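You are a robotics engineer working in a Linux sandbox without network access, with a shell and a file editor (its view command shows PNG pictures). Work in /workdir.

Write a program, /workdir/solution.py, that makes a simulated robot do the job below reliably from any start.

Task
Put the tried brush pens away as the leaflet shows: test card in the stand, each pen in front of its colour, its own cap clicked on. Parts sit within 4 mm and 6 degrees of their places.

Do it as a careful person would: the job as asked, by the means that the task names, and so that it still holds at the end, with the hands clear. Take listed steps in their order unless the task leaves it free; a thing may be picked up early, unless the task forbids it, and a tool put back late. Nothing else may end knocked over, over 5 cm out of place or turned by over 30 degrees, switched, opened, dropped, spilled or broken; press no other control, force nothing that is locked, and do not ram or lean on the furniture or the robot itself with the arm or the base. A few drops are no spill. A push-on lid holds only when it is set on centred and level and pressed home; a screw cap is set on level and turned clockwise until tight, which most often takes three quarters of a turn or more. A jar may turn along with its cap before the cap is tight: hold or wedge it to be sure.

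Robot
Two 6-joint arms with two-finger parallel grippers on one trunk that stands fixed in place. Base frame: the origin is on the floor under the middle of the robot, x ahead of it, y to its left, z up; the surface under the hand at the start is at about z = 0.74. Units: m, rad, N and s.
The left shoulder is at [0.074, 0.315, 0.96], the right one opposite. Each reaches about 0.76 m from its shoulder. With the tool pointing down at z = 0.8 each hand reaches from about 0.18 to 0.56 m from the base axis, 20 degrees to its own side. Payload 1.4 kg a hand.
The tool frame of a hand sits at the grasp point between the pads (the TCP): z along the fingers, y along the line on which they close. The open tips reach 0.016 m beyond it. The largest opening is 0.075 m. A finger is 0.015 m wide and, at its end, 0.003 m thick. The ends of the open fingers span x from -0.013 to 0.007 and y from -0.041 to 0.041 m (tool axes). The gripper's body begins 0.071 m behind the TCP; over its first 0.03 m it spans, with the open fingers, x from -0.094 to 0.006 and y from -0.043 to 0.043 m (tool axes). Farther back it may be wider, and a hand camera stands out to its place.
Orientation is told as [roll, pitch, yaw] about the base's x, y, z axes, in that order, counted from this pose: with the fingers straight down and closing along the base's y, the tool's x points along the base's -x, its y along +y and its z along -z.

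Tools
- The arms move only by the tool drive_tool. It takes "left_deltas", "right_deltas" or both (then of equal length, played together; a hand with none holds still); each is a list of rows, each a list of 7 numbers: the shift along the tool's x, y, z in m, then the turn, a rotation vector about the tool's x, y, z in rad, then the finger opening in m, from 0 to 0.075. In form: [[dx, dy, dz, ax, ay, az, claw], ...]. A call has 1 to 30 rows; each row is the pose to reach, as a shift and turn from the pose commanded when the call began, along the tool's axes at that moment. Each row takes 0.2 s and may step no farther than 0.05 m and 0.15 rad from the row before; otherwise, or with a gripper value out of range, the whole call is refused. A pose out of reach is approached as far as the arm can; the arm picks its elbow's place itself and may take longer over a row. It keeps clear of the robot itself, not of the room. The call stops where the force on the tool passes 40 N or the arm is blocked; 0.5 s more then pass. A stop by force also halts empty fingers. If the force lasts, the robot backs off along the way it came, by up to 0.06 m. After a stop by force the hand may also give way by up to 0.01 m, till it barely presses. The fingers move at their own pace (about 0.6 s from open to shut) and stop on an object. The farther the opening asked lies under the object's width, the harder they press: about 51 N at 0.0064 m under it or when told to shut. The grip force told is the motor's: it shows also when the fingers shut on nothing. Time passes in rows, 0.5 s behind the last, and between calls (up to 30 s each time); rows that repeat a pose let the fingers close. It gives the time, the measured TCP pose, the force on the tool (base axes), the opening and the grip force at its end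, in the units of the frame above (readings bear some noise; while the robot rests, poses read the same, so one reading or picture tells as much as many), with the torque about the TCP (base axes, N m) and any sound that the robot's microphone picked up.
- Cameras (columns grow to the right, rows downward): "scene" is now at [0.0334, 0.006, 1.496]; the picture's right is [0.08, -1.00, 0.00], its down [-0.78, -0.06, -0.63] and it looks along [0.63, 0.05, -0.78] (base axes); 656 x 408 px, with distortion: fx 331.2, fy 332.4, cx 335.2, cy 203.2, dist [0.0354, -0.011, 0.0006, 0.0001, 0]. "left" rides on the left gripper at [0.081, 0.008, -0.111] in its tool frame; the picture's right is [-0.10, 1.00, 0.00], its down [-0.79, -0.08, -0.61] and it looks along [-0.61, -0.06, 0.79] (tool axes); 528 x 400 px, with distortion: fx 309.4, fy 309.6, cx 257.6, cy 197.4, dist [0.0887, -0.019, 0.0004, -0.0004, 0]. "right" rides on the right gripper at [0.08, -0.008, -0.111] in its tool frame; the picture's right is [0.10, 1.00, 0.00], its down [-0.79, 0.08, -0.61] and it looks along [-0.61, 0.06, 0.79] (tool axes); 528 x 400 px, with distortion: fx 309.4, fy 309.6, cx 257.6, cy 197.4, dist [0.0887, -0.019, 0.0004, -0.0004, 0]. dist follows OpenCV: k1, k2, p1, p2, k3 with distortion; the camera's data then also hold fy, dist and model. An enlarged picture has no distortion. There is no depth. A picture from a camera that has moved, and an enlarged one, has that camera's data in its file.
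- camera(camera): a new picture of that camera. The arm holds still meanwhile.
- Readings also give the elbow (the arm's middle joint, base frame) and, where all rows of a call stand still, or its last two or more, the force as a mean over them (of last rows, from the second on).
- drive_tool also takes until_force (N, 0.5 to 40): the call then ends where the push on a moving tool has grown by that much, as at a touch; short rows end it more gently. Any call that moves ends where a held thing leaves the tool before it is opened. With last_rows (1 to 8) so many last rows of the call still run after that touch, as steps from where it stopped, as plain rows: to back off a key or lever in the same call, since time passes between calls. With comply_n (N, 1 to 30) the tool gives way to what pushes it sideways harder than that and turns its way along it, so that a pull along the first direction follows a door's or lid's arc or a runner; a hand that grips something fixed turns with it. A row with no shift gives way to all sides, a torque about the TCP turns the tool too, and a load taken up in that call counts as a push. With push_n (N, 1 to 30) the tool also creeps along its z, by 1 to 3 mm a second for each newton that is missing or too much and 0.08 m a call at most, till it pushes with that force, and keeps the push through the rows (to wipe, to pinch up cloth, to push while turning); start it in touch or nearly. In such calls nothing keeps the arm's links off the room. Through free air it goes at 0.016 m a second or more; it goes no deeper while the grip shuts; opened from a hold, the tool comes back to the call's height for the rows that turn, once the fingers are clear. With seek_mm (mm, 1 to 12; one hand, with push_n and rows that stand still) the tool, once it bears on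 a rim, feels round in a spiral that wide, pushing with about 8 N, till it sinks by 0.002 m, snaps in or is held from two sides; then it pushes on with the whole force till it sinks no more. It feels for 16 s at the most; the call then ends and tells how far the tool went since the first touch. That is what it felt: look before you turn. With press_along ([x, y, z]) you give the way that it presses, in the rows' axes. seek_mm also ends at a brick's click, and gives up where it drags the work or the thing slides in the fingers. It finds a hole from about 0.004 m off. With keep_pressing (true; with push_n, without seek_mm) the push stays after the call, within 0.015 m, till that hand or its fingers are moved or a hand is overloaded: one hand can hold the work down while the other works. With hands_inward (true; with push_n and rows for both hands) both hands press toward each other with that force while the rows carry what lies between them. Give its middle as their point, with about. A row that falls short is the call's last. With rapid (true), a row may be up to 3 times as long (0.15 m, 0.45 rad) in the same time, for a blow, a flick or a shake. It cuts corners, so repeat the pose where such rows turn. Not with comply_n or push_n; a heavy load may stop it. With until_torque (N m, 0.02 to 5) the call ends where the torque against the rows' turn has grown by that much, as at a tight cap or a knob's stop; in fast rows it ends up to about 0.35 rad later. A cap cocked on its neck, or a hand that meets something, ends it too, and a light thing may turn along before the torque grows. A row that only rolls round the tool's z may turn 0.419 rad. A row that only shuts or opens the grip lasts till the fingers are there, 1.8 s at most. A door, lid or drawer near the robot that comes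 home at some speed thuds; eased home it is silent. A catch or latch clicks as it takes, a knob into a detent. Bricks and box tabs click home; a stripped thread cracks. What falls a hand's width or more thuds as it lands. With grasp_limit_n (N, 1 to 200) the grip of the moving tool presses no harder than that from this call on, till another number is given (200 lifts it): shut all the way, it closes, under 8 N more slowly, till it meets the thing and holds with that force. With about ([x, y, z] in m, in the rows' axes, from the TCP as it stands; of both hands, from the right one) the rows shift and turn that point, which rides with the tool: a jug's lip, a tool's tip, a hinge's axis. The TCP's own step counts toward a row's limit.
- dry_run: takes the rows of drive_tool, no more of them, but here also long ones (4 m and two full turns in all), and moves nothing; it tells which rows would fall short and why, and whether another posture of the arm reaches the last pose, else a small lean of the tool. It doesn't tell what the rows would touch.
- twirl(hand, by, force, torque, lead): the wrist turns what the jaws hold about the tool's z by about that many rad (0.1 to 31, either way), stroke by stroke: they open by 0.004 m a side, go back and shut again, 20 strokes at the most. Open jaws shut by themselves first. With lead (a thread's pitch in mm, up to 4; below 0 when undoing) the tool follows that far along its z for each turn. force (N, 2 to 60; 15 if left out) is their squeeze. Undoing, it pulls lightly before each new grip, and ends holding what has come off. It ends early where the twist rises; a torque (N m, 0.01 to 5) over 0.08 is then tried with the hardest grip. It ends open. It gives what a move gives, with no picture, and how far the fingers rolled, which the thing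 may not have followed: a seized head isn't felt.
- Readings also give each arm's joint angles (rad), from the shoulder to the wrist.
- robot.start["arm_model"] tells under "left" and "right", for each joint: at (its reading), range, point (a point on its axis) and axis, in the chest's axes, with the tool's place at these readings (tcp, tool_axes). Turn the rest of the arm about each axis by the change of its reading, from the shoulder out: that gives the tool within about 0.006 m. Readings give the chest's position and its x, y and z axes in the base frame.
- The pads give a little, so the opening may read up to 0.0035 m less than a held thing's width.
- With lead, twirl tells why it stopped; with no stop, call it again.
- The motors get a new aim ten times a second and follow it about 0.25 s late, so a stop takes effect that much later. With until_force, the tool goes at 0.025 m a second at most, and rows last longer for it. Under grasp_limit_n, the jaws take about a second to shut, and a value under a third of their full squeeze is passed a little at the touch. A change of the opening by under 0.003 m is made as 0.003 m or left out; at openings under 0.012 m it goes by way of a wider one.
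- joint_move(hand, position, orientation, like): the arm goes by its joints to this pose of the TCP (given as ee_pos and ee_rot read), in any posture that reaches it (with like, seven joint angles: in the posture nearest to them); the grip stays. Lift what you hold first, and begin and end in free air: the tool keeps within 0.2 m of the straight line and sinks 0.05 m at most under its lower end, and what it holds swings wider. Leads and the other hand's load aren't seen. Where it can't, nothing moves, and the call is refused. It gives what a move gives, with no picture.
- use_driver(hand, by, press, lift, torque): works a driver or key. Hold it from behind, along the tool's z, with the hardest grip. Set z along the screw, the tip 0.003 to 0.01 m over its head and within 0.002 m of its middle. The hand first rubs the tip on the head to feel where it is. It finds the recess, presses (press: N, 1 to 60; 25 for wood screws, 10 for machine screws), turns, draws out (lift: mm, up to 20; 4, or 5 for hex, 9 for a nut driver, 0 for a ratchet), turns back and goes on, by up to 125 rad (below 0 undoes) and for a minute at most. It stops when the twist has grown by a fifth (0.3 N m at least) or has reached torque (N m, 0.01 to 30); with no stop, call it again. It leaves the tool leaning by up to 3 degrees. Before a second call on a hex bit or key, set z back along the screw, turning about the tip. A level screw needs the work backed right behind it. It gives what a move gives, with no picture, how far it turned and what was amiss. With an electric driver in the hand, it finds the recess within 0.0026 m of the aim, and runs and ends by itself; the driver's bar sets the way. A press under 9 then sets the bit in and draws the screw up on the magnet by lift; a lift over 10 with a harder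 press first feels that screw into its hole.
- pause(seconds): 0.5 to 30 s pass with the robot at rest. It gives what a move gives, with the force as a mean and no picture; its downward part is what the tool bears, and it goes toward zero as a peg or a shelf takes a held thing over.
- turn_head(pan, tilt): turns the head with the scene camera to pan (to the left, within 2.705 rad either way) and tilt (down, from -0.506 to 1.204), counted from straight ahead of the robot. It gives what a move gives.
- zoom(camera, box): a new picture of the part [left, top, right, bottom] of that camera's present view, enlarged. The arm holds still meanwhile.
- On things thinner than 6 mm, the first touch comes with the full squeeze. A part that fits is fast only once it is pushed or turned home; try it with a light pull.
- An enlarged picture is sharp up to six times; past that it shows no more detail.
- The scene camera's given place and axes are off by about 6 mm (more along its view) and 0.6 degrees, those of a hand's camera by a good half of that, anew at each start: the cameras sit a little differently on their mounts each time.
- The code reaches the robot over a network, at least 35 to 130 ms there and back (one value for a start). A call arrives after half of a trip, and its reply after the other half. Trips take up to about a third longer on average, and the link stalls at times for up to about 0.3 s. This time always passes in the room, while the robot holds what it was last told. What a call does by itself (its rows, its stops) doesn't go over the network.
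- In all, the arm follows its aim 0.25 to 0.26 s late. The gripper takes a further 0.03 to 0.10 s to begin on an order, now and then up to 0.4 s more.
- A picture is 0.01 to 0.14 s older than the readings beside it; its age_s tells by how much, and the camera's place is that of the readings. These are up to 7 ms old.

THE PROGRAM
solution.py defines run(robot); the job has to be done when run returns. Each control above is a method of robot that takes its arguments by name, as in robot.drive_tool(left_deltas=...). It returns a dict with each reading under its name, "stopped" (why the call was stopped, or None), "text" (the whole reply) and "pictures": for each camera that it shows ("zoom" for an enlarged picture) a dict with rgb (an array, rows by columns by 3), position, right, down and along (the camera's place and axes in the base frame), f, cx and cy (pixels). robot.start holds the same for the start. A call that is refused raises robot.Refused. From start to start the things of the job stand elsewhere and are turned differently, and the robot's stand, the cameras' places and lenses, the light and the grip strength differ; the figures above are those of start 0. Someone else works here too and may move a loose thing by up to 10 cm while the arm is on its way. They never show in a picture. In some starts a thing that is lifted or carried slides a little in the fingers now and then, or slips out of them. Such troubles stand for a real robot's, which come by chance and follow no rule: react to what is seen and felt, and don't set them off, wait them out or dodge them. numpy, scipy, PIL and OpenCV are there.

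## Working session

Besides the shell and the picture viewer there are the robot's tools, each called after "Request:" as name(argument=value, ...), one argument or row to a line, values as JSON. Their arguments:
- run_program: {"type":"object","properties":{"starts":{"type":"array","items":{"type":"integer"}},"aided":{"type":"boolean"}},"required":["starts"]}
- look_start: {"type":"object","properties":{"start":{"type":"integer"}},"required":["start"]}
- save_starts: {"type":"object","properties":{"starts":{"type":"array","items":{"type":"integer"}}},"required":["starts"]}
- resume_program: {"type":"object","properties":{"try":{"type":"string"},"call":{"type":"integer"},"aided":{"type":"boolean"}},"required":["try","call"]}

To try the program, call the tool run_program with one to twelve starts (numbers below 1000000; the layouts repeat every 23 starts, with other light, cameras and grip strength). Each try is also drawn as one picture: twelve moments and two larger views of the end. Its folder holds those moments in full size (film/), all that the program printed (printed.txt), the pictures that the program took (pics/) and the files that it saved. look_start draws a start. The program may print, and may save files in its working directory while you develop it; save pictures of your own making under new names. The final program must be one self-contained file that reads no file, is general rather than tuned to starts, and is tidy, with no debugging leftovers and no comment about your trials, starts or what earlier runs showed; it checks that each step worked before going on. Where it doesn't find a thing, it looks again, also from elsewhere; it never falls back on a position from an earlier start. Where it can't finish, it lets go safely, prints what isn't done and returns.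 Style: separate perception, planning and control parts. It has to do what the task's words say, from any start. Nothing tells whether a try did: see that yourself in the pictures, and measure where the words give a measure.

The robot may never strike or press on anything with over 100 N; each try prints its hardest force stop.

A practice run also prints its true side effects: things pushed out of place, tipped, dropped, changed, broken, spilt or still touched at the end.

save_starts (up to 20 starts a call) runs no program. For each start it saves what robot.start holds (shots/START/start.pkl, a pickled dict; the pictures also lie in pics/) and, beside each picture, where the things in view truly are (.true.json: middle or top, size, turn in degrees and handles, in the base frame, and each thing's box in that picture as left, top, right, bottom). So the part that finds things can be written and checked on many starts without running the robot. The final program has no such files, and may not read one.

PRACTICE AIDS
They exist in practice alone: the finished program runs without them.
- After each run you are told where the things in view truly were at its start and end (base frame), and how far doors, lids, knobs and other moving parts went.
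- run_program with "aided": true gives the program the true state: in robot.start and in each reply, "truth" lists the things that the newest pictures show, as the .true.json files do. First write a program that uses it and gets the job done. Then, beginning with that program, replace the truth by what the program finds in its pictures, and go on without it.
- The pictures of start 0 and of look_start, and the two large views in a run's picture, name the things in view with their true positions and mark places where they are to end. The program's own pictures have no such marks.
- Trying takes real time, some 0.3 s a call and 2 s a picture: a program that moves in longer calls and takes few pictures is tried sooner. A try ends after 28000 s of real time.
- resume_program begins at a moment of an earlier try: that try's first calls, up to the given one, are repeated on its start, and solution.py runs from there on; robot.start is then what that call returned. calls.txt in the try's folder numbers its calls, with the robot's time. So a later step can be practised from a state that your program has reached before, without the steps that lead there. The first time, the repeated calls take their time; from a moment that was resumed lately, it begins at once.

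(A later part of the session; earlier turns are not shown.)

```bash
cd /workdir; cat parts/00_base.py parts/10_shapes.py
```

```text
"""Put the brush pens away: card into the stand, pens into their holes, caps on.

The file has five parts: geometry, perception, planning, control and the job.
The world frame is the base frame as the head camera sees it, levelled on the stand.
"""
import collections
import contextlib
import functools
import itertools
import math

import cv2
import numpy as np
from scipy.optimize import least_squares
from scipy.sparse.csgraph import dijkstra
from scipy.spatial import ConvexHull
from scipy.spatial.transform import Rotation

# =============================================================================
# Geometry: the parts, rigid motions and the arms
# =============================================================================

HANDS = ("left", "right")
UP = np.array([0.0, 0.0, 1.0])
TABLE_Z = 0.74
STAND_Z = 0.78

# The stand's frame lies on its top, in the middle of the row of holes.
HOLES = np.array([[0.0, 0.042 * (2.5 - i), 0.0] for i in range(6)])
HOLE_RADIUS, HOLE_DEPTH = 0.0073, 0.029
SLOT_X, SLOT_WIDTH, SLOT_DEPTH = 0.0457, 0.004, 0.029
STAND_FRONT, STAND_BACK, STAND_LENGTH = -0.0251, 0.0606, 0.276

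CARD_LENGTH, CARD_HEIGHT, CARD_THICKNESS = 0.250, 0.124, 0.003


class Setback(Exception):
    """A step did not work out; it may be tried again."""


TROUBLES = (Setback, ValueError, ArithmeticError)


def unit(v):
    v = np.asarray(v, float)
    return v / np.maximum(np.linalg.norm(v, axis=-1, keepdims=True), 1e-12)


def norm(v):
    return np.linalg.norm(v, axis=-1)


def dot(a, b):
    return (np.asarray(a) * np.asarray(b)).sum(-1)


def across(v, axis):
    """The part of v that is square to a unit axis."""
    return v - dot(v, axis)[..., None] * axis


def rotation(v):
    v = np.array(v, float)
    return Rotation.from_rotvec(v.reshape(-1, 3)).as_matrix().reshape(v.shape + (3,))


def turn_of(matrix):
    return Rotation.from_matrix(matrix.reshape(-1, 3, 3)).as_rotvec().reshape(matrix.shape[:-1])


def about(axis, angle):
    """Rotations about the x (0), y (1) or z (2) axis."""
    angle = np.asarray(angle, float)
    i, j = (axis + 1) % 3, (axis + 2) % 3
    matrix = np.zeros(angle.shape + (3, 3))
    matrix[..., axis, axis] = 1.0
    matrix[..., i, i] = matrix[..., j, j] = np.cos(angle)
    matrix[..., j, i] = np.sin(angle)
    matrix[..., i, j] = -np.sin(angle)
    return matrix


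def turn_between(a, b):
    """The least rotation that takes the direction a to b."""
    axis = np.cross(a, b)
    return rotation(unit(axis) * math.atan2(norm(axis), dot(a, b)))


def pose(matrix=np.eye(3), position=(0.0, 0.0, 0.0)):
    matrix, position = np.asarray(matrix), np.asarray(position)
    result = np.zeros(np.broadcast_shapes(matrix.shape[:-2], position.shape[:-1]) + (4, 4))
    result[..., :3, :3], result[..., :3, 3], result[..., 3, 3] = matrix, position, 1.0
    return result


def axes(x, y, z):
    return np.stack(np.broadcast_arrays(x, y, z), axis=-1)


def upright_on(z, position):
    """A pose with the given z axis."""
    z = unit(z)
    x = unit(across(np.eye(3)[np.argmin(abs(z))], z))
    return pose(axes(x, np.cross(z, x), z), position)


def inverse(frame):
    back = np.swapaxes(frame[..., :3, :3], -1, -2)
    return pose(back, -(back @ frame[..., :3, 3:])[..., 0])


def place(frame, points):
    """Points (n by 3) of a frame, or of many frames, in the frame's parent."""
    points = np.asarray(points, float)
    if points.ndim == 1:
        return frame[..., :3, :3] @ points + frame[..., :3, 3]
    return points @ np.swapaxes(frame[..., :3, :3], -1, -2) + frame[..., None, :3, 3]


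def shifted(frame, offset):
    return pose(frame[..., :3, :3], frame[..., :3, 3] + offset)


def backed(tools, distance):
    return shifted(tools, -distance * tools[..., :3, 2])


def nudge(x):
    """The pose made of a shift x[:3] and a rotation vector x[3:]."""
    return pose(rotation(x[..., 3:]), x[..., :3])


def gap(a, b):
    """Shift and turn from pose a to pose b, in their parent's axes."""
    turn = turn_of(b[..., :3, :3] @ np.swapaxes(a[..., :3, :3], -1, -2))
    return np.concatenate([b[..., :3, 3] - a[..., :3, 3], turn], axis=-1)


def between(a, b, share):
    step = gap(a, b) * np.asarray(share)[..., None]
    return pose(rotation(step[..., 3:]) @ a[:3, :3], a[:3, 3] + step[..., :3])


def squared_up(frame):
    u, _, vt = np.linalg.svd(frame[:3, :3])
    return pose(u @ vt, frame[:3, 3])


TOOL_DOWN = np.diag([-1.0, 1.0, -1.0])
TOOL_AHEAD = np.array([[0.0, 0.0, 1.0], [0.0, 1.0, 0.0], [-1.0, 0.0, 0.0]])


def pointing(position, yaw, pitch, roll=0.0):
    """A tool pose from its heading, its dip below the level and its roll."""
    return pose(about(2, yaw) @ about(1, pitch) @ about(0, roll) @ TOOL_AHEAD, position)


def reported_pose(reply, hand):
    matrix = Rotation.from_euler("xyz", reply[hand + "_ee_rot"]).as_matrix()
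    return pose(matrix @ TOOL_DOWN, reply[hand + "_ee_pos"])


def picture_pose(picture):
    return squared_up(pose(axes(picture["right"], picture["down"], picture["along"]),
                           picture["position"]))


class Arm:
    """Kinematics of an arm, as read and as it truly stands.

    Joints: yaw, shoulder, elbow, wrist pitch, wrist yaw, roll. The errors are those of
    the base (6), the joints' zeros (6), their sag per N m (6) and the camera's mount (6).
    """

    JOINT_AXES = (2, 1, 1, 1, 2, 0)
    LINKS = np.array([[0, 0, 0], [0.02, 0, 0], [0, 0, 0.264], [0.245, 0, 0.06],
                      [0.074, 0, 0], [0, 0, 0]])
    FLANGE = np.array([0.1663, 0.0, -0.044])
    STRAIGHT_ELBOW = math.atan2(0.06, 0.245)
    LEAST_BEND = 0.1
    LOW = np.array([-2.2, -1.536, STRAIGHT_ELBOW + 0.09, -1.536, -1.536, -2.059])
    HIGH = np.array([2.2, 2.059, 3.054, 1.536, 1.536, 2.059])
    MASSES = np.array([1.47, 0.98, 0.47, 0.4, 0.7])
    USUAL_ERRORS = np.r_[np.zeros(12), 0, 0.001, 0.0003, 0.0085, 0.0095, 0.009, np.zeros(6)]
    STIFFNESS = np.array([350.0, 350.0, 350.0, 13.0, 14.0, 15.0])
    PLAY = np.array([0.0, 0.0, 0.0, 0.0025, 0.0025, 0.0025])
    ERROR_SPREAD = np.r_[[0.014] * 3, [0.015] * 3, 0.02, 0.02, 0.02, 0.05, 0.05, 0.05,
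                         1e-6, 0.0004, 0.0006, 0.002, 0.003, 0.002, [0.002] * 3, [0.005] * 3]

    def __init__(self, hand):
        self.hand = hand
        self.side = 1.0 if hand == "left" else -1.0
        self.origin = np.array([0.06, 0.3 * self.side, 0.96])
        self.errors = self.USUAL_ERRORS.copy()
        side = self.side
        self.given_mount = squared_up(pose(
            [[-0.0976 * side, -0.7869, -0.6094], [0.9952, -0.0773 * side, -0.0597 * side],
             [0.0, -0.6123, 0.7906]], [0.0805, 0.0077 * side, -0.1104]))

    # ---- as read

    def chain(self, q):
        """Each link's rotation and joint point from the arm's origin, and the tool's pose."""
        q = np.asarray(q, float) - [0, 0, math.pi / 2, 0, 0, 0]
        matrix, point = np.eye(3), np.zeros(q.shape[:-1] + (3,))
        matrices, points = [], []
        for i, axis in enumerate(self.JOINT_AXES):
            point = point + matrix @ self.LINKS[i]
            matrix = matrix @ about(axis, q[..., i])
            matrices.append(matrix)
            points.append(point)
        tool = pose(matrix @ TOOL_AHEAD, point + matrix @ self.FLANGE)
        return np.stack(matrices, -3), np.stack(points, -2), tool

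    def joint_axes(self, matrices):
        return np.stack([matrices[..., i, :, a] for i, a in enumerate(self.JOINT_AXES)], -2)

    def read_pose(self, q):
        return shifted(self.chain(q)[2], self.origin)

    def jacobian(self, q, point=(0.0, 0.0, 0.0)):
        """How a point of the tool shifts and turns with each joint (6 by 6)."""
        matrices, points, tool = self.chain(q)
        directions = self.joint_axes(matrices)
        return np.hstack([np.cross(directions, place(tool, point) - points), directions]).T

    def joints_in(self, reply):
        """The joint angles of a reply, sharpened with its finer tool pose."""
        j, side = reply[self.hand + "_joint angles"], self.side
        q = np.array([-side * j[0], j[1], j[3], j[4], side * (j[5] - math.pi / 2), -side * j[6]])
        weights = np.array([3.0, 3.0, 3.0, 1.0, 1.0, 1.0])
        miss = weights * gap(self.read_pose(q), reported_pose(reply, self.hand))
        matrix = weights[:, None] * self.jacobian(q)
        return q + np.linalg.solve(matrix.T @ matrix + np.eye(6), matrix.T @ miss)

    def joint_list(self, q):
        """Joint angles in the robot's own order and signs."""
        side = self.side
        return [float(v) for v in (-side * q[0], q[1], 0.0, q[2], q[3],
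                                   math.pi / 2 + side * q[4], -side * q[5])]

    def inverse_kinematics(self, tool):
        """Joints for tool poses given from the arm's origin, and the reach left over.

        Where that is negative, the arm stretches out toward the pose.
        """
        x, z = tool[..., :3, 0], tool[..., :3, 2]
        wrist = tool[..., :3, 3] - self.FLANGE[0] * z + self.FLANGE[2] * x
        yaw = np.arctan2(wrist[..., 1], wrist[..., 0])
        c, s = np.cos(yaw), np.sin(yaw)
        wrist_yaw = np.arcsin(np.clip(z[..., 1] * c - z[..., 0] * s, -1, 1))
        dip = np.arctan2(-z[..., 2], z[..., 0] * c + z[..., 1] * s)
        back = np.stack([np.sin(dip) * c, np.sin(dip) * s, np.cos(dip)], -1)
        roll = np.arctan2(dot(x, np.cross(back, z)), -dot(x, back))
        out = norm(wrist[..., :2]) - self.LINKS[1, 0] - self.LINKS[4, 0] * np.cos(dip)
        rise = wrist[..., 2] + self.LINKS[4, 0] * np.sin(dip)
        upper, fore, span = norm(self.LINKS[2]), norm(self.LINKS[3]), np.hypot(out, rise)
        longest = math.sqrt(upper ** 2 + fore ** 2 + 2 * upper * fore * math.cos(self.LEAST_BEND))
        bend = np.arccos(np.maximum((np.minimum(span, longest) ** 2 - upper ** 2 - fore ** 2) / (2 * upper * fore), -1))
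        shoulder = np.arctan2(out, rise) - np.arctan2(fore * np.sin(bend), upper + fore * np.cos(bend))
        elbow = bend + self.STRAIGHT_ELBOW
        pitch = (dip - shoulder - elbow + 1.5 * math.pi) % (2 * math.pi) - math.pi
        return np.stack([yaw, shoulder, elbow, pitch, wrist_yaw, roll], -1), longest - span

    # ---- as it truly stands

    def weight_torques(self, q):
        matrices, points, tool = self.chain(q)
        middles = np.concatenate([(points[..., 1:4, :] + points[..., 2:5, :]) / 2, points[..., 4:5, :],
                                  place(tool, [[-0.035, 0.0, -0.09]])], -2)
        weights = 9.81 * np.cumsum(self.MASSES[::-1])[::-1]
        moments = 9.81 * np.flip(np.cumsum(np.flip(middles * self.MASSES[:, None], -2), -2), -2)
        levers = moments - weights[:, None] * points[..., 1:, :]
        torques = dot(np.cross(levers, -UP), self.joint_axes(matrices)[..., 1:, :])
        return np.concatenate([np.zeros(torques.shape[:-1] + (1,)), torques], -1)

    def slip(self, q):
        """How far each joint truly stands beyond its reading."""
        torques = self.weight_torques(q)
        return self.errors[6:12] + self.errors[12:18] * torques + self.PLAY * np.tanh(torques / 0.1)

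    @property
    def base(self):
        return shifted(nudge(self.errors[:6]), self.origin)

    @property
    def mount(self):
        return self.given_mount @ nudge(self.errors[18:])

    def tool(self, q):
        return self.base @ self.chain(q + self.slip(q))[2]

    def camera(self, q):
        return self.tool(q) @ self.mount

    def strain(self, q, point, force):
        """How far beyond q the joints must be told to go for a point of the tool to push."""
        return (force @ self.jacobian(q, point)[:3]) * (1 / self.STIFFNESS + self.USUAL_ERRORS[12:18])

    def solve(self, tool):
        """The readings at which the tool truly has a pose, and how much room is left.

        The room is the least distance to a joint's end in rad; it is negative out of reach.
        """
        true, spare = self.inverse_kinematics(inverse(self.base) @ tool)
        q = true - self.slip(true)
        room = np.minimum(np.minimum(q, true) - self.LOW, self.HIGH - np.maximum(q, true)).min(-1)
        return q, np.where(spare > 0, room, np.minimum(room, 5 * spare))


# ---- shapes, for hiding things in pictures and for keeping clear of them

SIDES = 10


def hull(corners):
    """The planes round some corners, as SIDES rows of normal and offset."""
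    planes = np.unique(ConvexHull(corners).equations.round(5), axis=0)
    return planes[np.arange(max(SIDES, len(planes))) % len(planes)]


def box_corners(low, high):
    return np.array(list(itertools.product(*zip(low, high))), float)


def chain_of_balls(start, end, radius, spacing):
    """Rows of centre and radius along a line."""
    count = max(2, int(math.ceil(norm(np.subtract(end, start)) / spacing)) + 1)
    return np.c_[np.linspace(start, end, count), np.full(count, radius)]


class Shape:
    """Convex solids, with balls and points that sample them."""

    def __init__(self, solids=(), balls=()):
        self.solids = np.reshape(solids, (-1, SIDES, 4))
        self.balls = np.reshape(balls, (-1, 4))

    def __add__(self, other):
        return Shape(np.concatenate([self.solids, other.solids]), np.vstack([self.balls, other.balls]))

    def at(self, frame):
        normals = self.solids[..., :3] @ frame[:3, :3].T
        offsets = self.solids[..., 3] - normals @ frame[:3, 3]
        return Shape(np.concatenate([normals, offsets[..., None]], -1),
                     np.c_[place(frame, self.balls[:, :3]), self.balls[:, 3]])

    def distance(self, points):
        """A lower bound of each point's distance to the solids; negative inside."""
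        flat = points.reshape(-1, 3).T.astype(np.float32)
        nearest = np.full(flat.shape[1], 1.0, np.float32)
        for planes in self.solids.astype(np.float32):
            np.minimum(nearest, (planes[:, :3] @ flat + planes[:, 3:]).max(0), out=nearest)
        return nearest.reshape(points.shape[:-1])

    def near(self, points, reach):
        """What lies within reach of the box round some points."""
        low, high = points.min(0, initial=9.0), points.max(0, initial=-9.0)
        outside = np.maximum(np.maximum(low - self.balls[:, :3], self.balls[:, :3] - high), 0)
        nearest = (np.minimum(self.solids[..., :3] * low, self.solids[..., :3] * high).sum(-1)
                   + self.solids[..., 3]).max(-1)
        return Shape(self.solids[nearest < reach], self.balls[norm(outside) < reach + self.balls[:, 3]])

    def clearance(self, frames, obstacles, reach=0.03):
        """The gap to the obstacles with this shape at each frame; true up to the reach."""
        flat = frames.reshape(-1, 4, 4)
        gaps = np.full(len(flat), reach)
        for first in range(0, len(flat), 64):
            some = flat[first:first + 64]
            points = place(some, self.balls[:, :3])
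            close = obstacles.near(points.reshape(-1, 3), reach + self.balls[:, 3].max())
            out = (close.distance(points) - self.balls[:, 3]).min(1)
            back = self.distance(place(inverse(some), close.balls[:, :3])) - close.balls[:, 3]
            gaps[first:first + 64] = np.minimum(out, back.min(1, initial=reach))
        return gaps.reshape(frames.shape[:-2])

    def hides(self, eye, points, margin=0.0):
        """Which points the solids, grown by a margin, hide from the eye."""
        hidden = np.zeros(len(points), bool)
        for planes in self.solids:
            start = planes[:, :3] @ eye + planes[:, 3] - margin
            if start.max() < 0:
                continue
            slope = (points - eye) @ planes[:, :3].T
            cross = -start / np.where(abs(slope) < 1e-9, 1e-9, slope)
            enter = np.where(slope < -1e-9, cross, 0.0).max(1)
            leave = np.where(slope >= -1e-9, cross, 1.0).min(1)
            hidden |= enter < np.minimum(leave, 1.0)
        return hidden


def block(low, high, spacing=0.015):
    """A box, sampled along its edges."""
    corners = box_corners(low, high)
    edges = [chain_of_balls(a, b, 0.0, spacing) for a, b in itertools.combinations(corners, 2)
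             if np.count_nonzero(a - b) == 1]
    return Shape(hull(corners), np.unique(np.vstack(edges).round(5), axis=0))


def rod(start, end, radius):
    """A cylinder with flat ends."""
    length = norm(np.subtract(end, start))
    angles = np.arange(SIDES - 2) * 2 * math.pi / (SIDES - 2)
    ring = np.c_[np.cos(angles), np.sin(angles), 0 * angles]
    planes = np.vstack([np.c_[ring, np.full(len(ring), -radius)], [0, 0, -1, 0], [0, 0, 1, -length]])
    inset = min(radius, length / 2)
    balls = [chain_of_balls([0, 0, inset], [0, 0, length - inset], radius, max(radius, 0.007))]
    balls += [np.c_[ring * radius + [0, 0, z], 0 * angles] for z in (0.0, length)]
    return Shape(planes, np.vstack(balls)).at(upright_on(np.subtract(end, start), start))


FINGER_REACH = 0.016


@functools.lru_cache(maxsize=None)
def fingers_of(millimetres):
    tip = np.array([[x, y, FINGER_REACH] for y in (0.0, 0.003) for x in (0.008, -0.012)])
    root = np.array([[x, y, -0.055] for y in (0.0, 0.030) for x in (0.014, -0.094)])
    solids, points = [], []
    for side in (1.0, -1.0):
        near, far = ((corners + [0, millimetres / 2000, 0]) * [1, side, 1] for corners in (tip, root))
        solids.append(hull(np.vstack([near, far])))
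        for share in (0.0, 0.1, 0.22, 0.4, 0.7):
            a, b, c, d = near + share * (far - near)
            points += [a, b, c, d, (c + d) / 2]
    return Shape(solids, np.c_[points, np.zeros(len(points))])


def fingers(opening):
    """The two fingers in the tool frame."""
    return fingers_of(round(opening * 1000))


@functools.lru_cache(maxsize=None)
def gripper_body_of(half_width):
    return (block([-0.094, -half_width, -0.092], [0.014, half_width, -0.055], 0.06)
            + block([0.074, -0.024, -0.138], [0.106, 0.024, -0.106], 0.05)
            + Shape(hull(box_corners([-0.014, -0.014, -0.134], [0.074, 0.014, -0.118])),
                    chain_of_balls([0.0, 0, -0.126], [0.07, 0, -0.126], 0.012, 0.025))
            + Shape(rod([-0.044, 0, -0.092], [-0.044, 0, -0.17], 0.036).solids,
                    chain_of_balls([-0.044, 0, -0.11], [-0.044, 0, -0.17], 0.036, 0.03)))


def gripper_body(opening):
    """Body, camera and motor in the tool frame."""
    return gripper_body_of(round(max(0.05, opening / 2 + 0.034), 3))


def gripper(opening):
    return fingers(opening) + gripper_body(opening)


# Upper arm, forearm, wrist and its motor: the link, the ends in its frame, and the radius.
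LIMBS = ((1, [0, 0, -0.03], [0, 0, 0.3], 0.052), (2, [-0.02, 0, 0.05], [0.275, 0, 0.06], 0.042),
         (3, [-0.02, 0, 0], [0.11, 0, 0], 0.046), (3, [0.074, 0, 0], [0.074, 0, 0.098], 0.039))
LIMB_SHAPES = [(link, rod(start, end, radius)) for link, start, end, radius in LIMBS]
LIMB_BALLS = [(2, chain_of_balls([0.02, 0, 0.05], [0.245, 0, 0.06], 0.042, 0.04)),
              (3, chain_of_balls([0, 0, 0], [0.074, 0, 0], 0.046, 0.08)),
              (3, chain_of_balls([0.074, 0, 0.035], [0.074, 0, 0.065], 0.041, 0.04))]


def link_frames(arm, q):
    matrices, points, _ = arm.chain(q + arm.slip(q))
    return arm.base @ pose(matrices, points)


def arm_shape(arm, q, opening):
    frames = link_frames(arm, q)
    return sum([Shape(shape.at(frames[link]).solids) for link, shape in LIMB_SHAPES], gripper(opening).at(arm.tool(q)))


def link_clearance(arm, q, obstacles):
    """The gap from the forearm and wrist to the obstacles' solids."""
    frames = link_frames(arm, q)
    points = np.concatenate([place(frames[..., link, :, :], balls[:, :3]) for link, balls in LIMB_BALLS], -2)
    radii = np.concatenate([balls[:, 3] for _, balls in LIMB_BALLS])
    return (obstacles.near(points.reshape(-1, 3), 0.11).distance(points) - radii).min(-1)
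```

```bash
cd /workdir; cat parts/20_vision.py
```

```text
# =============================================================================
# Perception
# =============================================================================

# Hue, half the range of hues (degrees) and least saturation.
COLOURS = {"red": (0, 13, 0.50), "orange": (24, 9, 0.68), "yellow": (50, 14, 0.57),
           "green": (120, 42, 0.38), "blue": (226, 14, 0.45), "purple": (278, 32, 0.38)}
WOOD = (38, 17, 0.32)


def project_with_lens(lens, points):
    """Pixels of points, given in the camera's frame, in its plain picture."""
    xy = points[..., :2] / np.maximum(points[..., 2:], 1e-3)
    r2 = np.minimum(dot(xy, xy), 2.0)[..., None]
    xy = xy * (1 + lens["dist"][0] * r2 + lens["dist"][1] * r2 ** 2)
    return xy * [lens["f"], lens["fy"]] + [lens["cx"], lens["cy"]]


class View:
    """An enlarged, white-balanced picture, with its camera's pose in the world.

    The screen is the shape of what is known to stand in the way, and the slack is how far
    the camera's pose may be off sideways.
    """

    def __init__(self, picture, frame, white=(1.0, 1.0, 1.0), screen=Shape(), camera="scene"):
        self.f = picture["f"]
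        self.centre = np.array([picture["cx"], picture["cy"]])
        self.rgb = cv2.GaussianBlur(picture["rgb"].astype(np.float32), (0, 0), 0.8) / np.float32(white) / 255
        self.burnt = picture["rgb"][..., 0] > 249
        self.size = np.array(self.rgb.shape[1::-1])
        self.frame = frame
        self.screen = screen
        self.camera = camera
        self.slack = 0.002 if camera == "scene" else 0.001
        self.tints = {}

    @property
    def eye(self):
        return self.frame[:3, 3]

    def local(self, points):
        return (points - self.eye) @ self.frame[:3, :3]

    def project(self, points):
        local = self.local(points)
        return local[..., :2] / np.maximum(local[..., 2:], 1e-3) * self.f + self.centre

    def pixels_per_metre(self, points):
        return self.f / np.maximum(self.local(points)[..., 2], 1e-3)

    def ray(self, pixels):
        xy = (np.asarray(pixels) - self.centre) / self.f
        return unit(np.concatenate([xy, np.ones(xy.shape[:-1] + (1,))], -1) @ self.frame[:3, :3].T)

    def at_height(self, pixels, z):
        ray = self.ray(pixels)
        return self.eye + ray * ((z - self.eye[2]) / ray[..., 2:])

    def holds(self, pixels, border=2.0):
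        return ((pixels > border) & (pixels < self.size - 1 - border)).all(-1)

    def shows(self, points, margin=0.001):
        """Which points lie in the picture and not behind the screen."""
        return (self.holds(self.project(points)) & (self.local(points)[:, 2] > 0.02)
                & ~self.screen.hides(self.eye, points, margin))

    def sample(self, pixels, image=None):
        """Values of the picture at an array (rows, columns, 2) of pixels."""
        pixels = np.asarray(pixels, np.float32)
        return cv2.remap(self.rgb if image is None else image, pixels[..., 0], pixels[..., 1],
                         cv2.INTER_LINEAR,
                         borderMode=cv2.BORDER_REPLICATE if image is None else cv2.BORDER_CONSTANT)

    def tint(self, colour):
        """How surely each pixel has a colour, "any" of them, or that of "wood".

        Where red is burnt out, orange looks yellower than it is.
        """
        if colour == "any":
            return np.max([self.tint(name) for name in COLOURS], axis=0)
        if colour not in self.tints:
            middle, half, least = WOOD if colour == "wood" else COLOURS[colour]
            hue, saturation, value = cv2.split(cv2.cvtColor(self.rgb, cv2.COLOR_RGB2HSV))
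            hue = np.where(self.burnt & (hue < 46), np.minimum(hue, 28), hue)
            off = abs((hue - middle + 180) % 360 - 180)
            self.tints[colour] = (np.clip((half - off) / 4 + 0.5, 0, 1) * np.clip(value / 0.04 - 1.5, 0, 1)
                                  * np.clip((saturation - least) / 0.08 + 0.5, 0, 1))
        return self.tints[colour]

    def filled(self, colour, point):
        """The tint with gaps closed that are as small as the white marks on a part at a point."""
        size = 2 * int(np.clip(0.0035 * self.pixels_per_metre(point), 1, 15)) + 1
        if (colour, size) not in self.tints:
            brush = cv2.getStructuringElement(cv2.MORPH_ELLIPSE, (size, size))
            self.tints[colour, size] = cv2.morphologyEx(self.tint(colour), cv2.MORPH_CLOSE, brush)
        return self.tints[colour, size]


def white_of(pictures):
    """A camera's colour cast, from the bright, pale parts of its pictures."""
    rgb = np.vstack([p["rgb"][::4, ::4].reshape(-1, 3) for p in pictures]).astype(float) + 1
    level = rgb.mean(1)
    usable = rgb[(level > np.percentile(level, 45)) & (rgb.max(1) < 250)]
    if len(usable) < 200:
        usable = rgb[level > np.percentile(level, 45)]
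    white = np.median(usable / usable.mean(1, keepdims=True), axis=0)
    return white * np.percentile(level, 75) / 200


# ---- fitting outlines to edges

def profiles(view, pixels, normals, reach, image=None):
    """The picture along each outward normal, every half pixel, and the offsets."""
    offsets = np.arange(-math.ceil(reach + 6), math.ceil(reach + 6) + 0.1, 0.5)
    return view.sample(pixels[:, None] + offsets[:, None] * normals[:, None], image), offsets


def colour_steps(rgb):
    steps = np.zeros(rgb.shape[:2])
    steps[:, 2:-2] = norm(rgb[:, 4:] - rgb[:, :-4])
    return steps


def peak_of(strength, offsets):
    """Where each row is greatest, between samples, and the index there."""
    index = np.clip(strength.argmax(1), 1, len(offsets) - 2)
    rows = np.arange(len(index))
    a, b, c = (strength[rows, index + k] for k in (-1, 0, 1))
    shift = np.clip((a - c) / np.minimum(2 * (a - 2 * b + c), -1e-9), -1, 1)
    return offsets[index] + shift * (offsets[1] - offsets[0]), index


def beside(values, index, shift):
    return values[np.arange(len(index)), np.clip(index + shift, 0, values.shape[1] - 1)]


def dark_edges(view, pixels, normals, reach):
    """The edges where something dark gives way to the stand's pale top."""
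    rgb, offsets = profiles(view, pixels, normals, reach.max())
    grey = rgb.mean(-1)
    rise = np.zeros_like(grey)
    rise[:, 2:-2] = grey[:, 4:] - grey[:, :-4]
    found, index = peak_of(rise * (abs(offsets) <= reach[:, None] + 0.5), offsets)
    inner, outer = beside(grey, index, -3), beside(rgb, index, 5)
    pale = (outer.min(1) > 0.6 * outer.max(1)) & (outer.mean(1) > 0.35)
    return found, pale & (inner < 0.87 * outer.mean(1)) & (abs(found) <= reach + 0.5)


def any_edges(view, pixels, normals, reach):
    """The strongest change of colour along each normal."""
    rgb, offsets = profiles(view, pixels, normals, reach.max())
    steps = colour_steps(rgb)
    found, index = peak_of(steps * (abs(offsets) <= reach[:, None] + 0.5), offsets)
    return found, (beside(steps, index, 0) > 0.04) & (abs(found) <= reach)


def edges_of(colour):
    """A finder of the edges where a colour ends."""

    def find(view, pixels, normals, reach):
        rgb, offsets = profiles(view, pixels, normals, reach.max())
        tint = profiles(view, pixels, normals, reach.max(), view.tint(colour))[0]
        sums = np.cumsum(tint, 1)
        fall = np.zeros_like(tint)
        fall[:, 8:-8] = (2 * sums[:, 8:-8] - sums[:, :-16] - sums[:, 16:]) / 8
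        nearness = np.clip(1 - 0.3 * (offsets / (reach[:, None] + 1.5)) ** 2, 0, 1)
        rough, index = peak_of(fall * nearness * (abs(offsets) <= reach[:, None] + 1.5), offsets)
        window = abs(offsets - rough[:, None] - 0.7) <= 2.3
        found = peak_of(colour_steps(rgb) * window, offsets)[0]
        return found, (beside(fall, index, 0) > 0.4) & (abs(found) <= reach + 1)

    return find


class Fit:
    """The result of fit_outline: parameters, their covariance, and the edges that agree."""

    def __init__(self, x, covariance, agree, sought):
        self.x, self.covariance, self.agree, self.sought = x, covariance, agree, sought

    @property
    def support(self):
        return sum(a.sum() for a in self.agree) / max(1, sum(s.sum() for s in self.sought))

    @property
    def count(self):
        return int(sum(a.sum() for a in self.agree))


def fit_outline(views, outline, find_edges, spread, reaches, noise=0.0002, start=0.0):
    """Fit parameters x, known to be zero within a spread, so that an outline meets edges.

    outline(x, view) gives points, a second point along the outline for each, one inside it,
    and which of them to seek. The search narrows through the reaches (in metres).
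    """
    spread = np.asarray(spread, float)
    x, prior = np.zeros(len(spread)) + start, np.diag(1 / spread ** 2)
    hessian, agree, sought = prior, [], []
    for reach in reaches:
        terms, sought = [], []
        for view in views:
            points, onward, inside, wanted = outline(x, view)
            pixels, scale = view.project(points), view.pixels_per_metre(points)
            normals = unit(view.project(onward) - pixels)[:, ::-1] * [1, -1]
            normals *= np.where(dot(normals, view.project(inside) - pixels) > 0, -1, 1)[:, None]
            wanted = wanted & view.shows(points)
            found, valid = np.zeros(len(points)), np.zeros(len(points), bool)
            if wanted.any():
                found[wanted], valid[wanted] = find_edges(
                    view, pixels[wanted], normals[wanted], np.clip(reach * scale[wanted], 1.5, 60))
            terms.append((view, normals, dot(pixels, normals) + found, valid, scale))
            sought.append(wanted)

        def misses(at):
            return np.concatenate([(dot(view.project(outline(at, view)[0]), normals) - edge) / scale
                                   for view, normals, edge, _, scale in terms])

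        valid = np.concatenate([term[3] for term in terms])
        sigma = noise + 0.35 / np.concatenate([term[4] for term in terms])
        miss = misses(x)
        steps = np.diag(np.minimum(spread, 1e-3) * 0.02)
        slopes = np.stack([(misses(x + step) - miss) / step.sum() for step in steps], 1)
        change = np.zeros(len(x))
        for tolerance in (reach, reach / 2, reach / 4, reach / 6):
            weight = valid / (1 + ((miss + slopes @ change) / np.maximum(tolerance, 1.5 * sigma)) ** 2) ** 2
            weight = weight / (2 * sigma) ** 2
            hessian = prior + slopes.T @ (slopes * weight[:, None])
            change = -np.linalg.solve(hessian, prior @ x + slopes.T @ (weight * miss))
        x = x + change
        good = valid & (abs(miss + slopes @ change) < 2 * sigma)
        agree = np.split(good, np.cumsum([len(s) for s in sought])[:-1])
    return Fit(x, np.linalg.inv(hessian), agree, sought)


# ---- the stand

SLOT, BORDER, END = 6, 7, 8


def stand_outline():
    """Edges on the stand's top: points, onward points, inside points, and to what each
    belongs (a hole's number, the SLOT, a long BORDER or an END)."""
    angles = np.linspace(0, 2 * math.pi, 20, endpoint=False)
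    ring = np.c_[np.cos(angles), np.sin(angles), 0 * angles]
    pieces = [(hole + HOLE_RADIUS * ring, ring, i) for i, hole in enumerate(HOLES)]
    for x, side, owner in ((SLOT_X - SLOT_WIDTH / 2, -1, SLOT), (SLOT_X + SLOT_WIDTH / 2, 1, SLOT),
                           (STAND_FRONT, -1, BORDER), (STAND_BACK, 1, BORDER)):
        pieces.append((np.linspace([x, -0.121, 0], [x, 0.121, 0], 30), [[side, 0, 0]] * 30, owner))
    for side in (-1, 1):
        y = side * STAND_LENGTH / 2
        pieces.append((np.linspace([-0.012, y, 0], [0.047, y, 0], 10), [[0, side, 0]] * 10, END))
    points, outward = (np.vstack([piece[i] for piece in pieces]) for i in (0, 1))
    owners = np.concatenate([[owner] * len(piece) for piece, _, owner in pieces])
    return (points, points + 1e-4 * np.cross(UP, outward), points - 1e-3 * outward), owners


STAND_EDGES, STAND_OWNERS = stand_outline()


def find_holes(view, low, high):
    """The pixels of the six holes, left to right, sought between two corners; or None."""
    step = 0.001
    x, y = np.meshgrid(np.arange(low[0], high[0], step), np.arange(low[1], high[1], step), indexing="ij")
    ground = np.stack([x, y, np.full(x.shape, STAND_Z)], -1)
    grey = cv2.GaussianBlur(view.sample(view.project(ground)).mean(-1), (0, 0), 1.0)
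    around = cv2.morphologyEx(grey, cv2.MORPH_CLOSE, cv2.getStructuringElement(cv2.MORPH_ELLIPSE, (25, 25)))
    dark = cv2.morphologyEx((grey < 0.74 * around).astype(np.uint8), cv2.MORPH_OPEN, np.ones((5, 5)))
    _, _, stats, centres = cv2.connectedComponentsWithStats(dark)
    round_ones = ((stats[:, 4] > 50) & (stats[:, 2:4].max(1) < 25)
                  & (stats[:, 4] > 0.55 * stats[:, 2] * stats[:, 3]))
    spots = np.asarray(low) + step * centres[round_ones][:, ::-1]
    best, least = None, 0.005
    for first, last in itertools.permutations(spots, 2):
        span = first - last
        if 0.165 < span[1] < 0.265 and abs(span[0]) < 0.7 * span[1]:
            distances = norm(np.linspace(first, last, 6)[:, None] - spots)
            if distances.min(1).max() < least:
                best, least = spots[distances.argmin(1)], distances.min(1).max()
    return None if best is None else view.project(np.c_[best, np.full(6, STAND_Z)])


def register_on_stand(view, stand, shift, turn, reaches):
    """Correct a view's pose, known to a shift and a turn, by the stand's edges.

    The holes and the slot are sought first, then the border too. Returns the last fit.
    """
    given = view.frame

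    def outline(x, _):
        seen = given @ inverse(given @ nudge(x)) @ stand
        return [place(seen, points) for points in STAND_EDGES] + [wanted]

    spread = [shift] * 3 + [turn] * 3
    wanted = STAND_OWNERS < BORDER
    fit = fit_outline([view], outline, dark_edges, spread, reaches, noise=0.00005)
    wanted = np.ones_like(wanted)
    fit = fit_outline([view], outline, any_edges, spread, (0.0012, 0.0008), noise=0.00005, start=fit.x)
    view.frame = given @ nudge(fit.x)
    return fit


def register_near(view, stand, point, load):
    """Correct a view by what it shows of the stand beside a load; its slack then holds near a point."""
    screen, view.screen = view.screen, view.screen + load
    fit = register_on_stand(view, stand, 0.0015, 0.004, (0.003, 0.002, 0.0015))
    view.screen = screen
    sight = view.local(point)
    slopes = across(np.vstack([np.eye(3), np.cross(np.eye(3), sight)]), unit(sight))
    view.slack = 0.0002 + math.sqrt(np.trace(slopes.T @ fit.covariance @ slopes) / 2)


def follow_stand(view, stand):
    """The pose of the stand, which may have slid a little, from a view of known pose.

    Its holes and slot tell, or else its border. If little of it shows, it is taken to have stayed;
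    if it is plainly not there, the result is None.
    """
    def moved(x):
        return stand @ pose(about(2, x[2]), [x[0], x[1], 0.0])

    def outline(x, _):
        return [place(moved(x), points) for points in STAND_EDGES] + [wanted]

    fits = []
    for wanted, edges in ((STAND_OWNERS < BORDER, dark_edges), (STAND_OWNERS >= BORDER, any_edges)):
        fits.append(fit_outline([view], outline, edges, [0.004, 0.004, 0.03], (0.005, 0.003, 0.002, 0.001), 0.00005))
    inner, border = fits
    ends_sought, ends_found = (edges[0][STAND_OWNERS == END].sum() for edges in (border.sought, border.agree))
    if ends_sought >= 16 and ends_found < 5:
        return None
    for fit, least in ((inner, 38), (border, 30)):
        if fit.count >= least and fit.support > 0.45:
            return moved(fit.x)
    plain = border.sought[0].sum() >= 15
    return None if plain and border.support < 0.45 and inner.count < 0.45 * max(inner.sought[0].sum(), 20) else stand


def sight_stand(view, stand):
    """The pose of a roughly known camera from the whole stand, and its covariance; or None."""
    pixels = find_holes(view, stand[:2, 3] - [0.12, 0.22], stand[:2, 3] + [0.12, 0.22])
    if pixels is None:
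        return None
    rough, spread = view.frame, np.array([0.012] * 3 + [0.06] * 3)

    def misses(x):
        view.frame = rough @ nudge(x * spread)
        return np.r_[(view.project(place(stand, HOLES)) - pixels).ravel(), x]

    view.frame = rough @ nudge(least_squares(misses, np.zeros(6)).x * spread)
    fit = register_on_stand(view, stand, 0.03, 0.15, (0.006, 0.004, 0.002, 0.0015))
    return (view.frame, fit.covariance) if fit.count > 170 else None


def locate_stand(view):
    """The stand's level pose in a view of the head camera, or None."""
    pixels = find_holes(view, (0.3, -0.5), (0.9, 0.5))
    if pixels is None:
        return None
    holes = view.at_height(pixels, STAND_Z)
    along = holes[0] - holes[-1]
    return pose(about(2, math.atan2(-along[0], along[1])), holes.mean(0))


def calibrate(arm, sightings):
    """Fit an arm's errors to sightings: joint readings, camera pose and its covariance.

    Returns each sighting's remaining miss in standard deviations.
    """
    joints, frames, covariances = (np.array(part) for part in zip(*sightings))
    wobble = np.diag(np.array([0.0006] * 3 + [0.002] * 3) ** 2)
    whiten = np.linalg.inv(np.linalg.cholesky(covariances + wobble))

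    def misses(x):
        arm.errors = Arm.USUAL_ERRORS + x * Arm.ERROR_SPREAD
        miss = gap(np.eye(4), inverse(frames) @ arm.camera(joints))
        return np.r_[(whiten @ miss[..., None]).ravel(), x]

    start = (arm.errors - Arm.USUAL_ERRORS) / Arm.ERROR_SPREAD
    x = least_squares(misses, start, max_nfev=15).x
    x = least_squares(misses, x, loss="soft_l1", f_scale=2.5, max_nfev=15).x
    return np.sqrt((misses(x)[:-len(x)].reshape(-1, 6) ** 2).mean(1))
```

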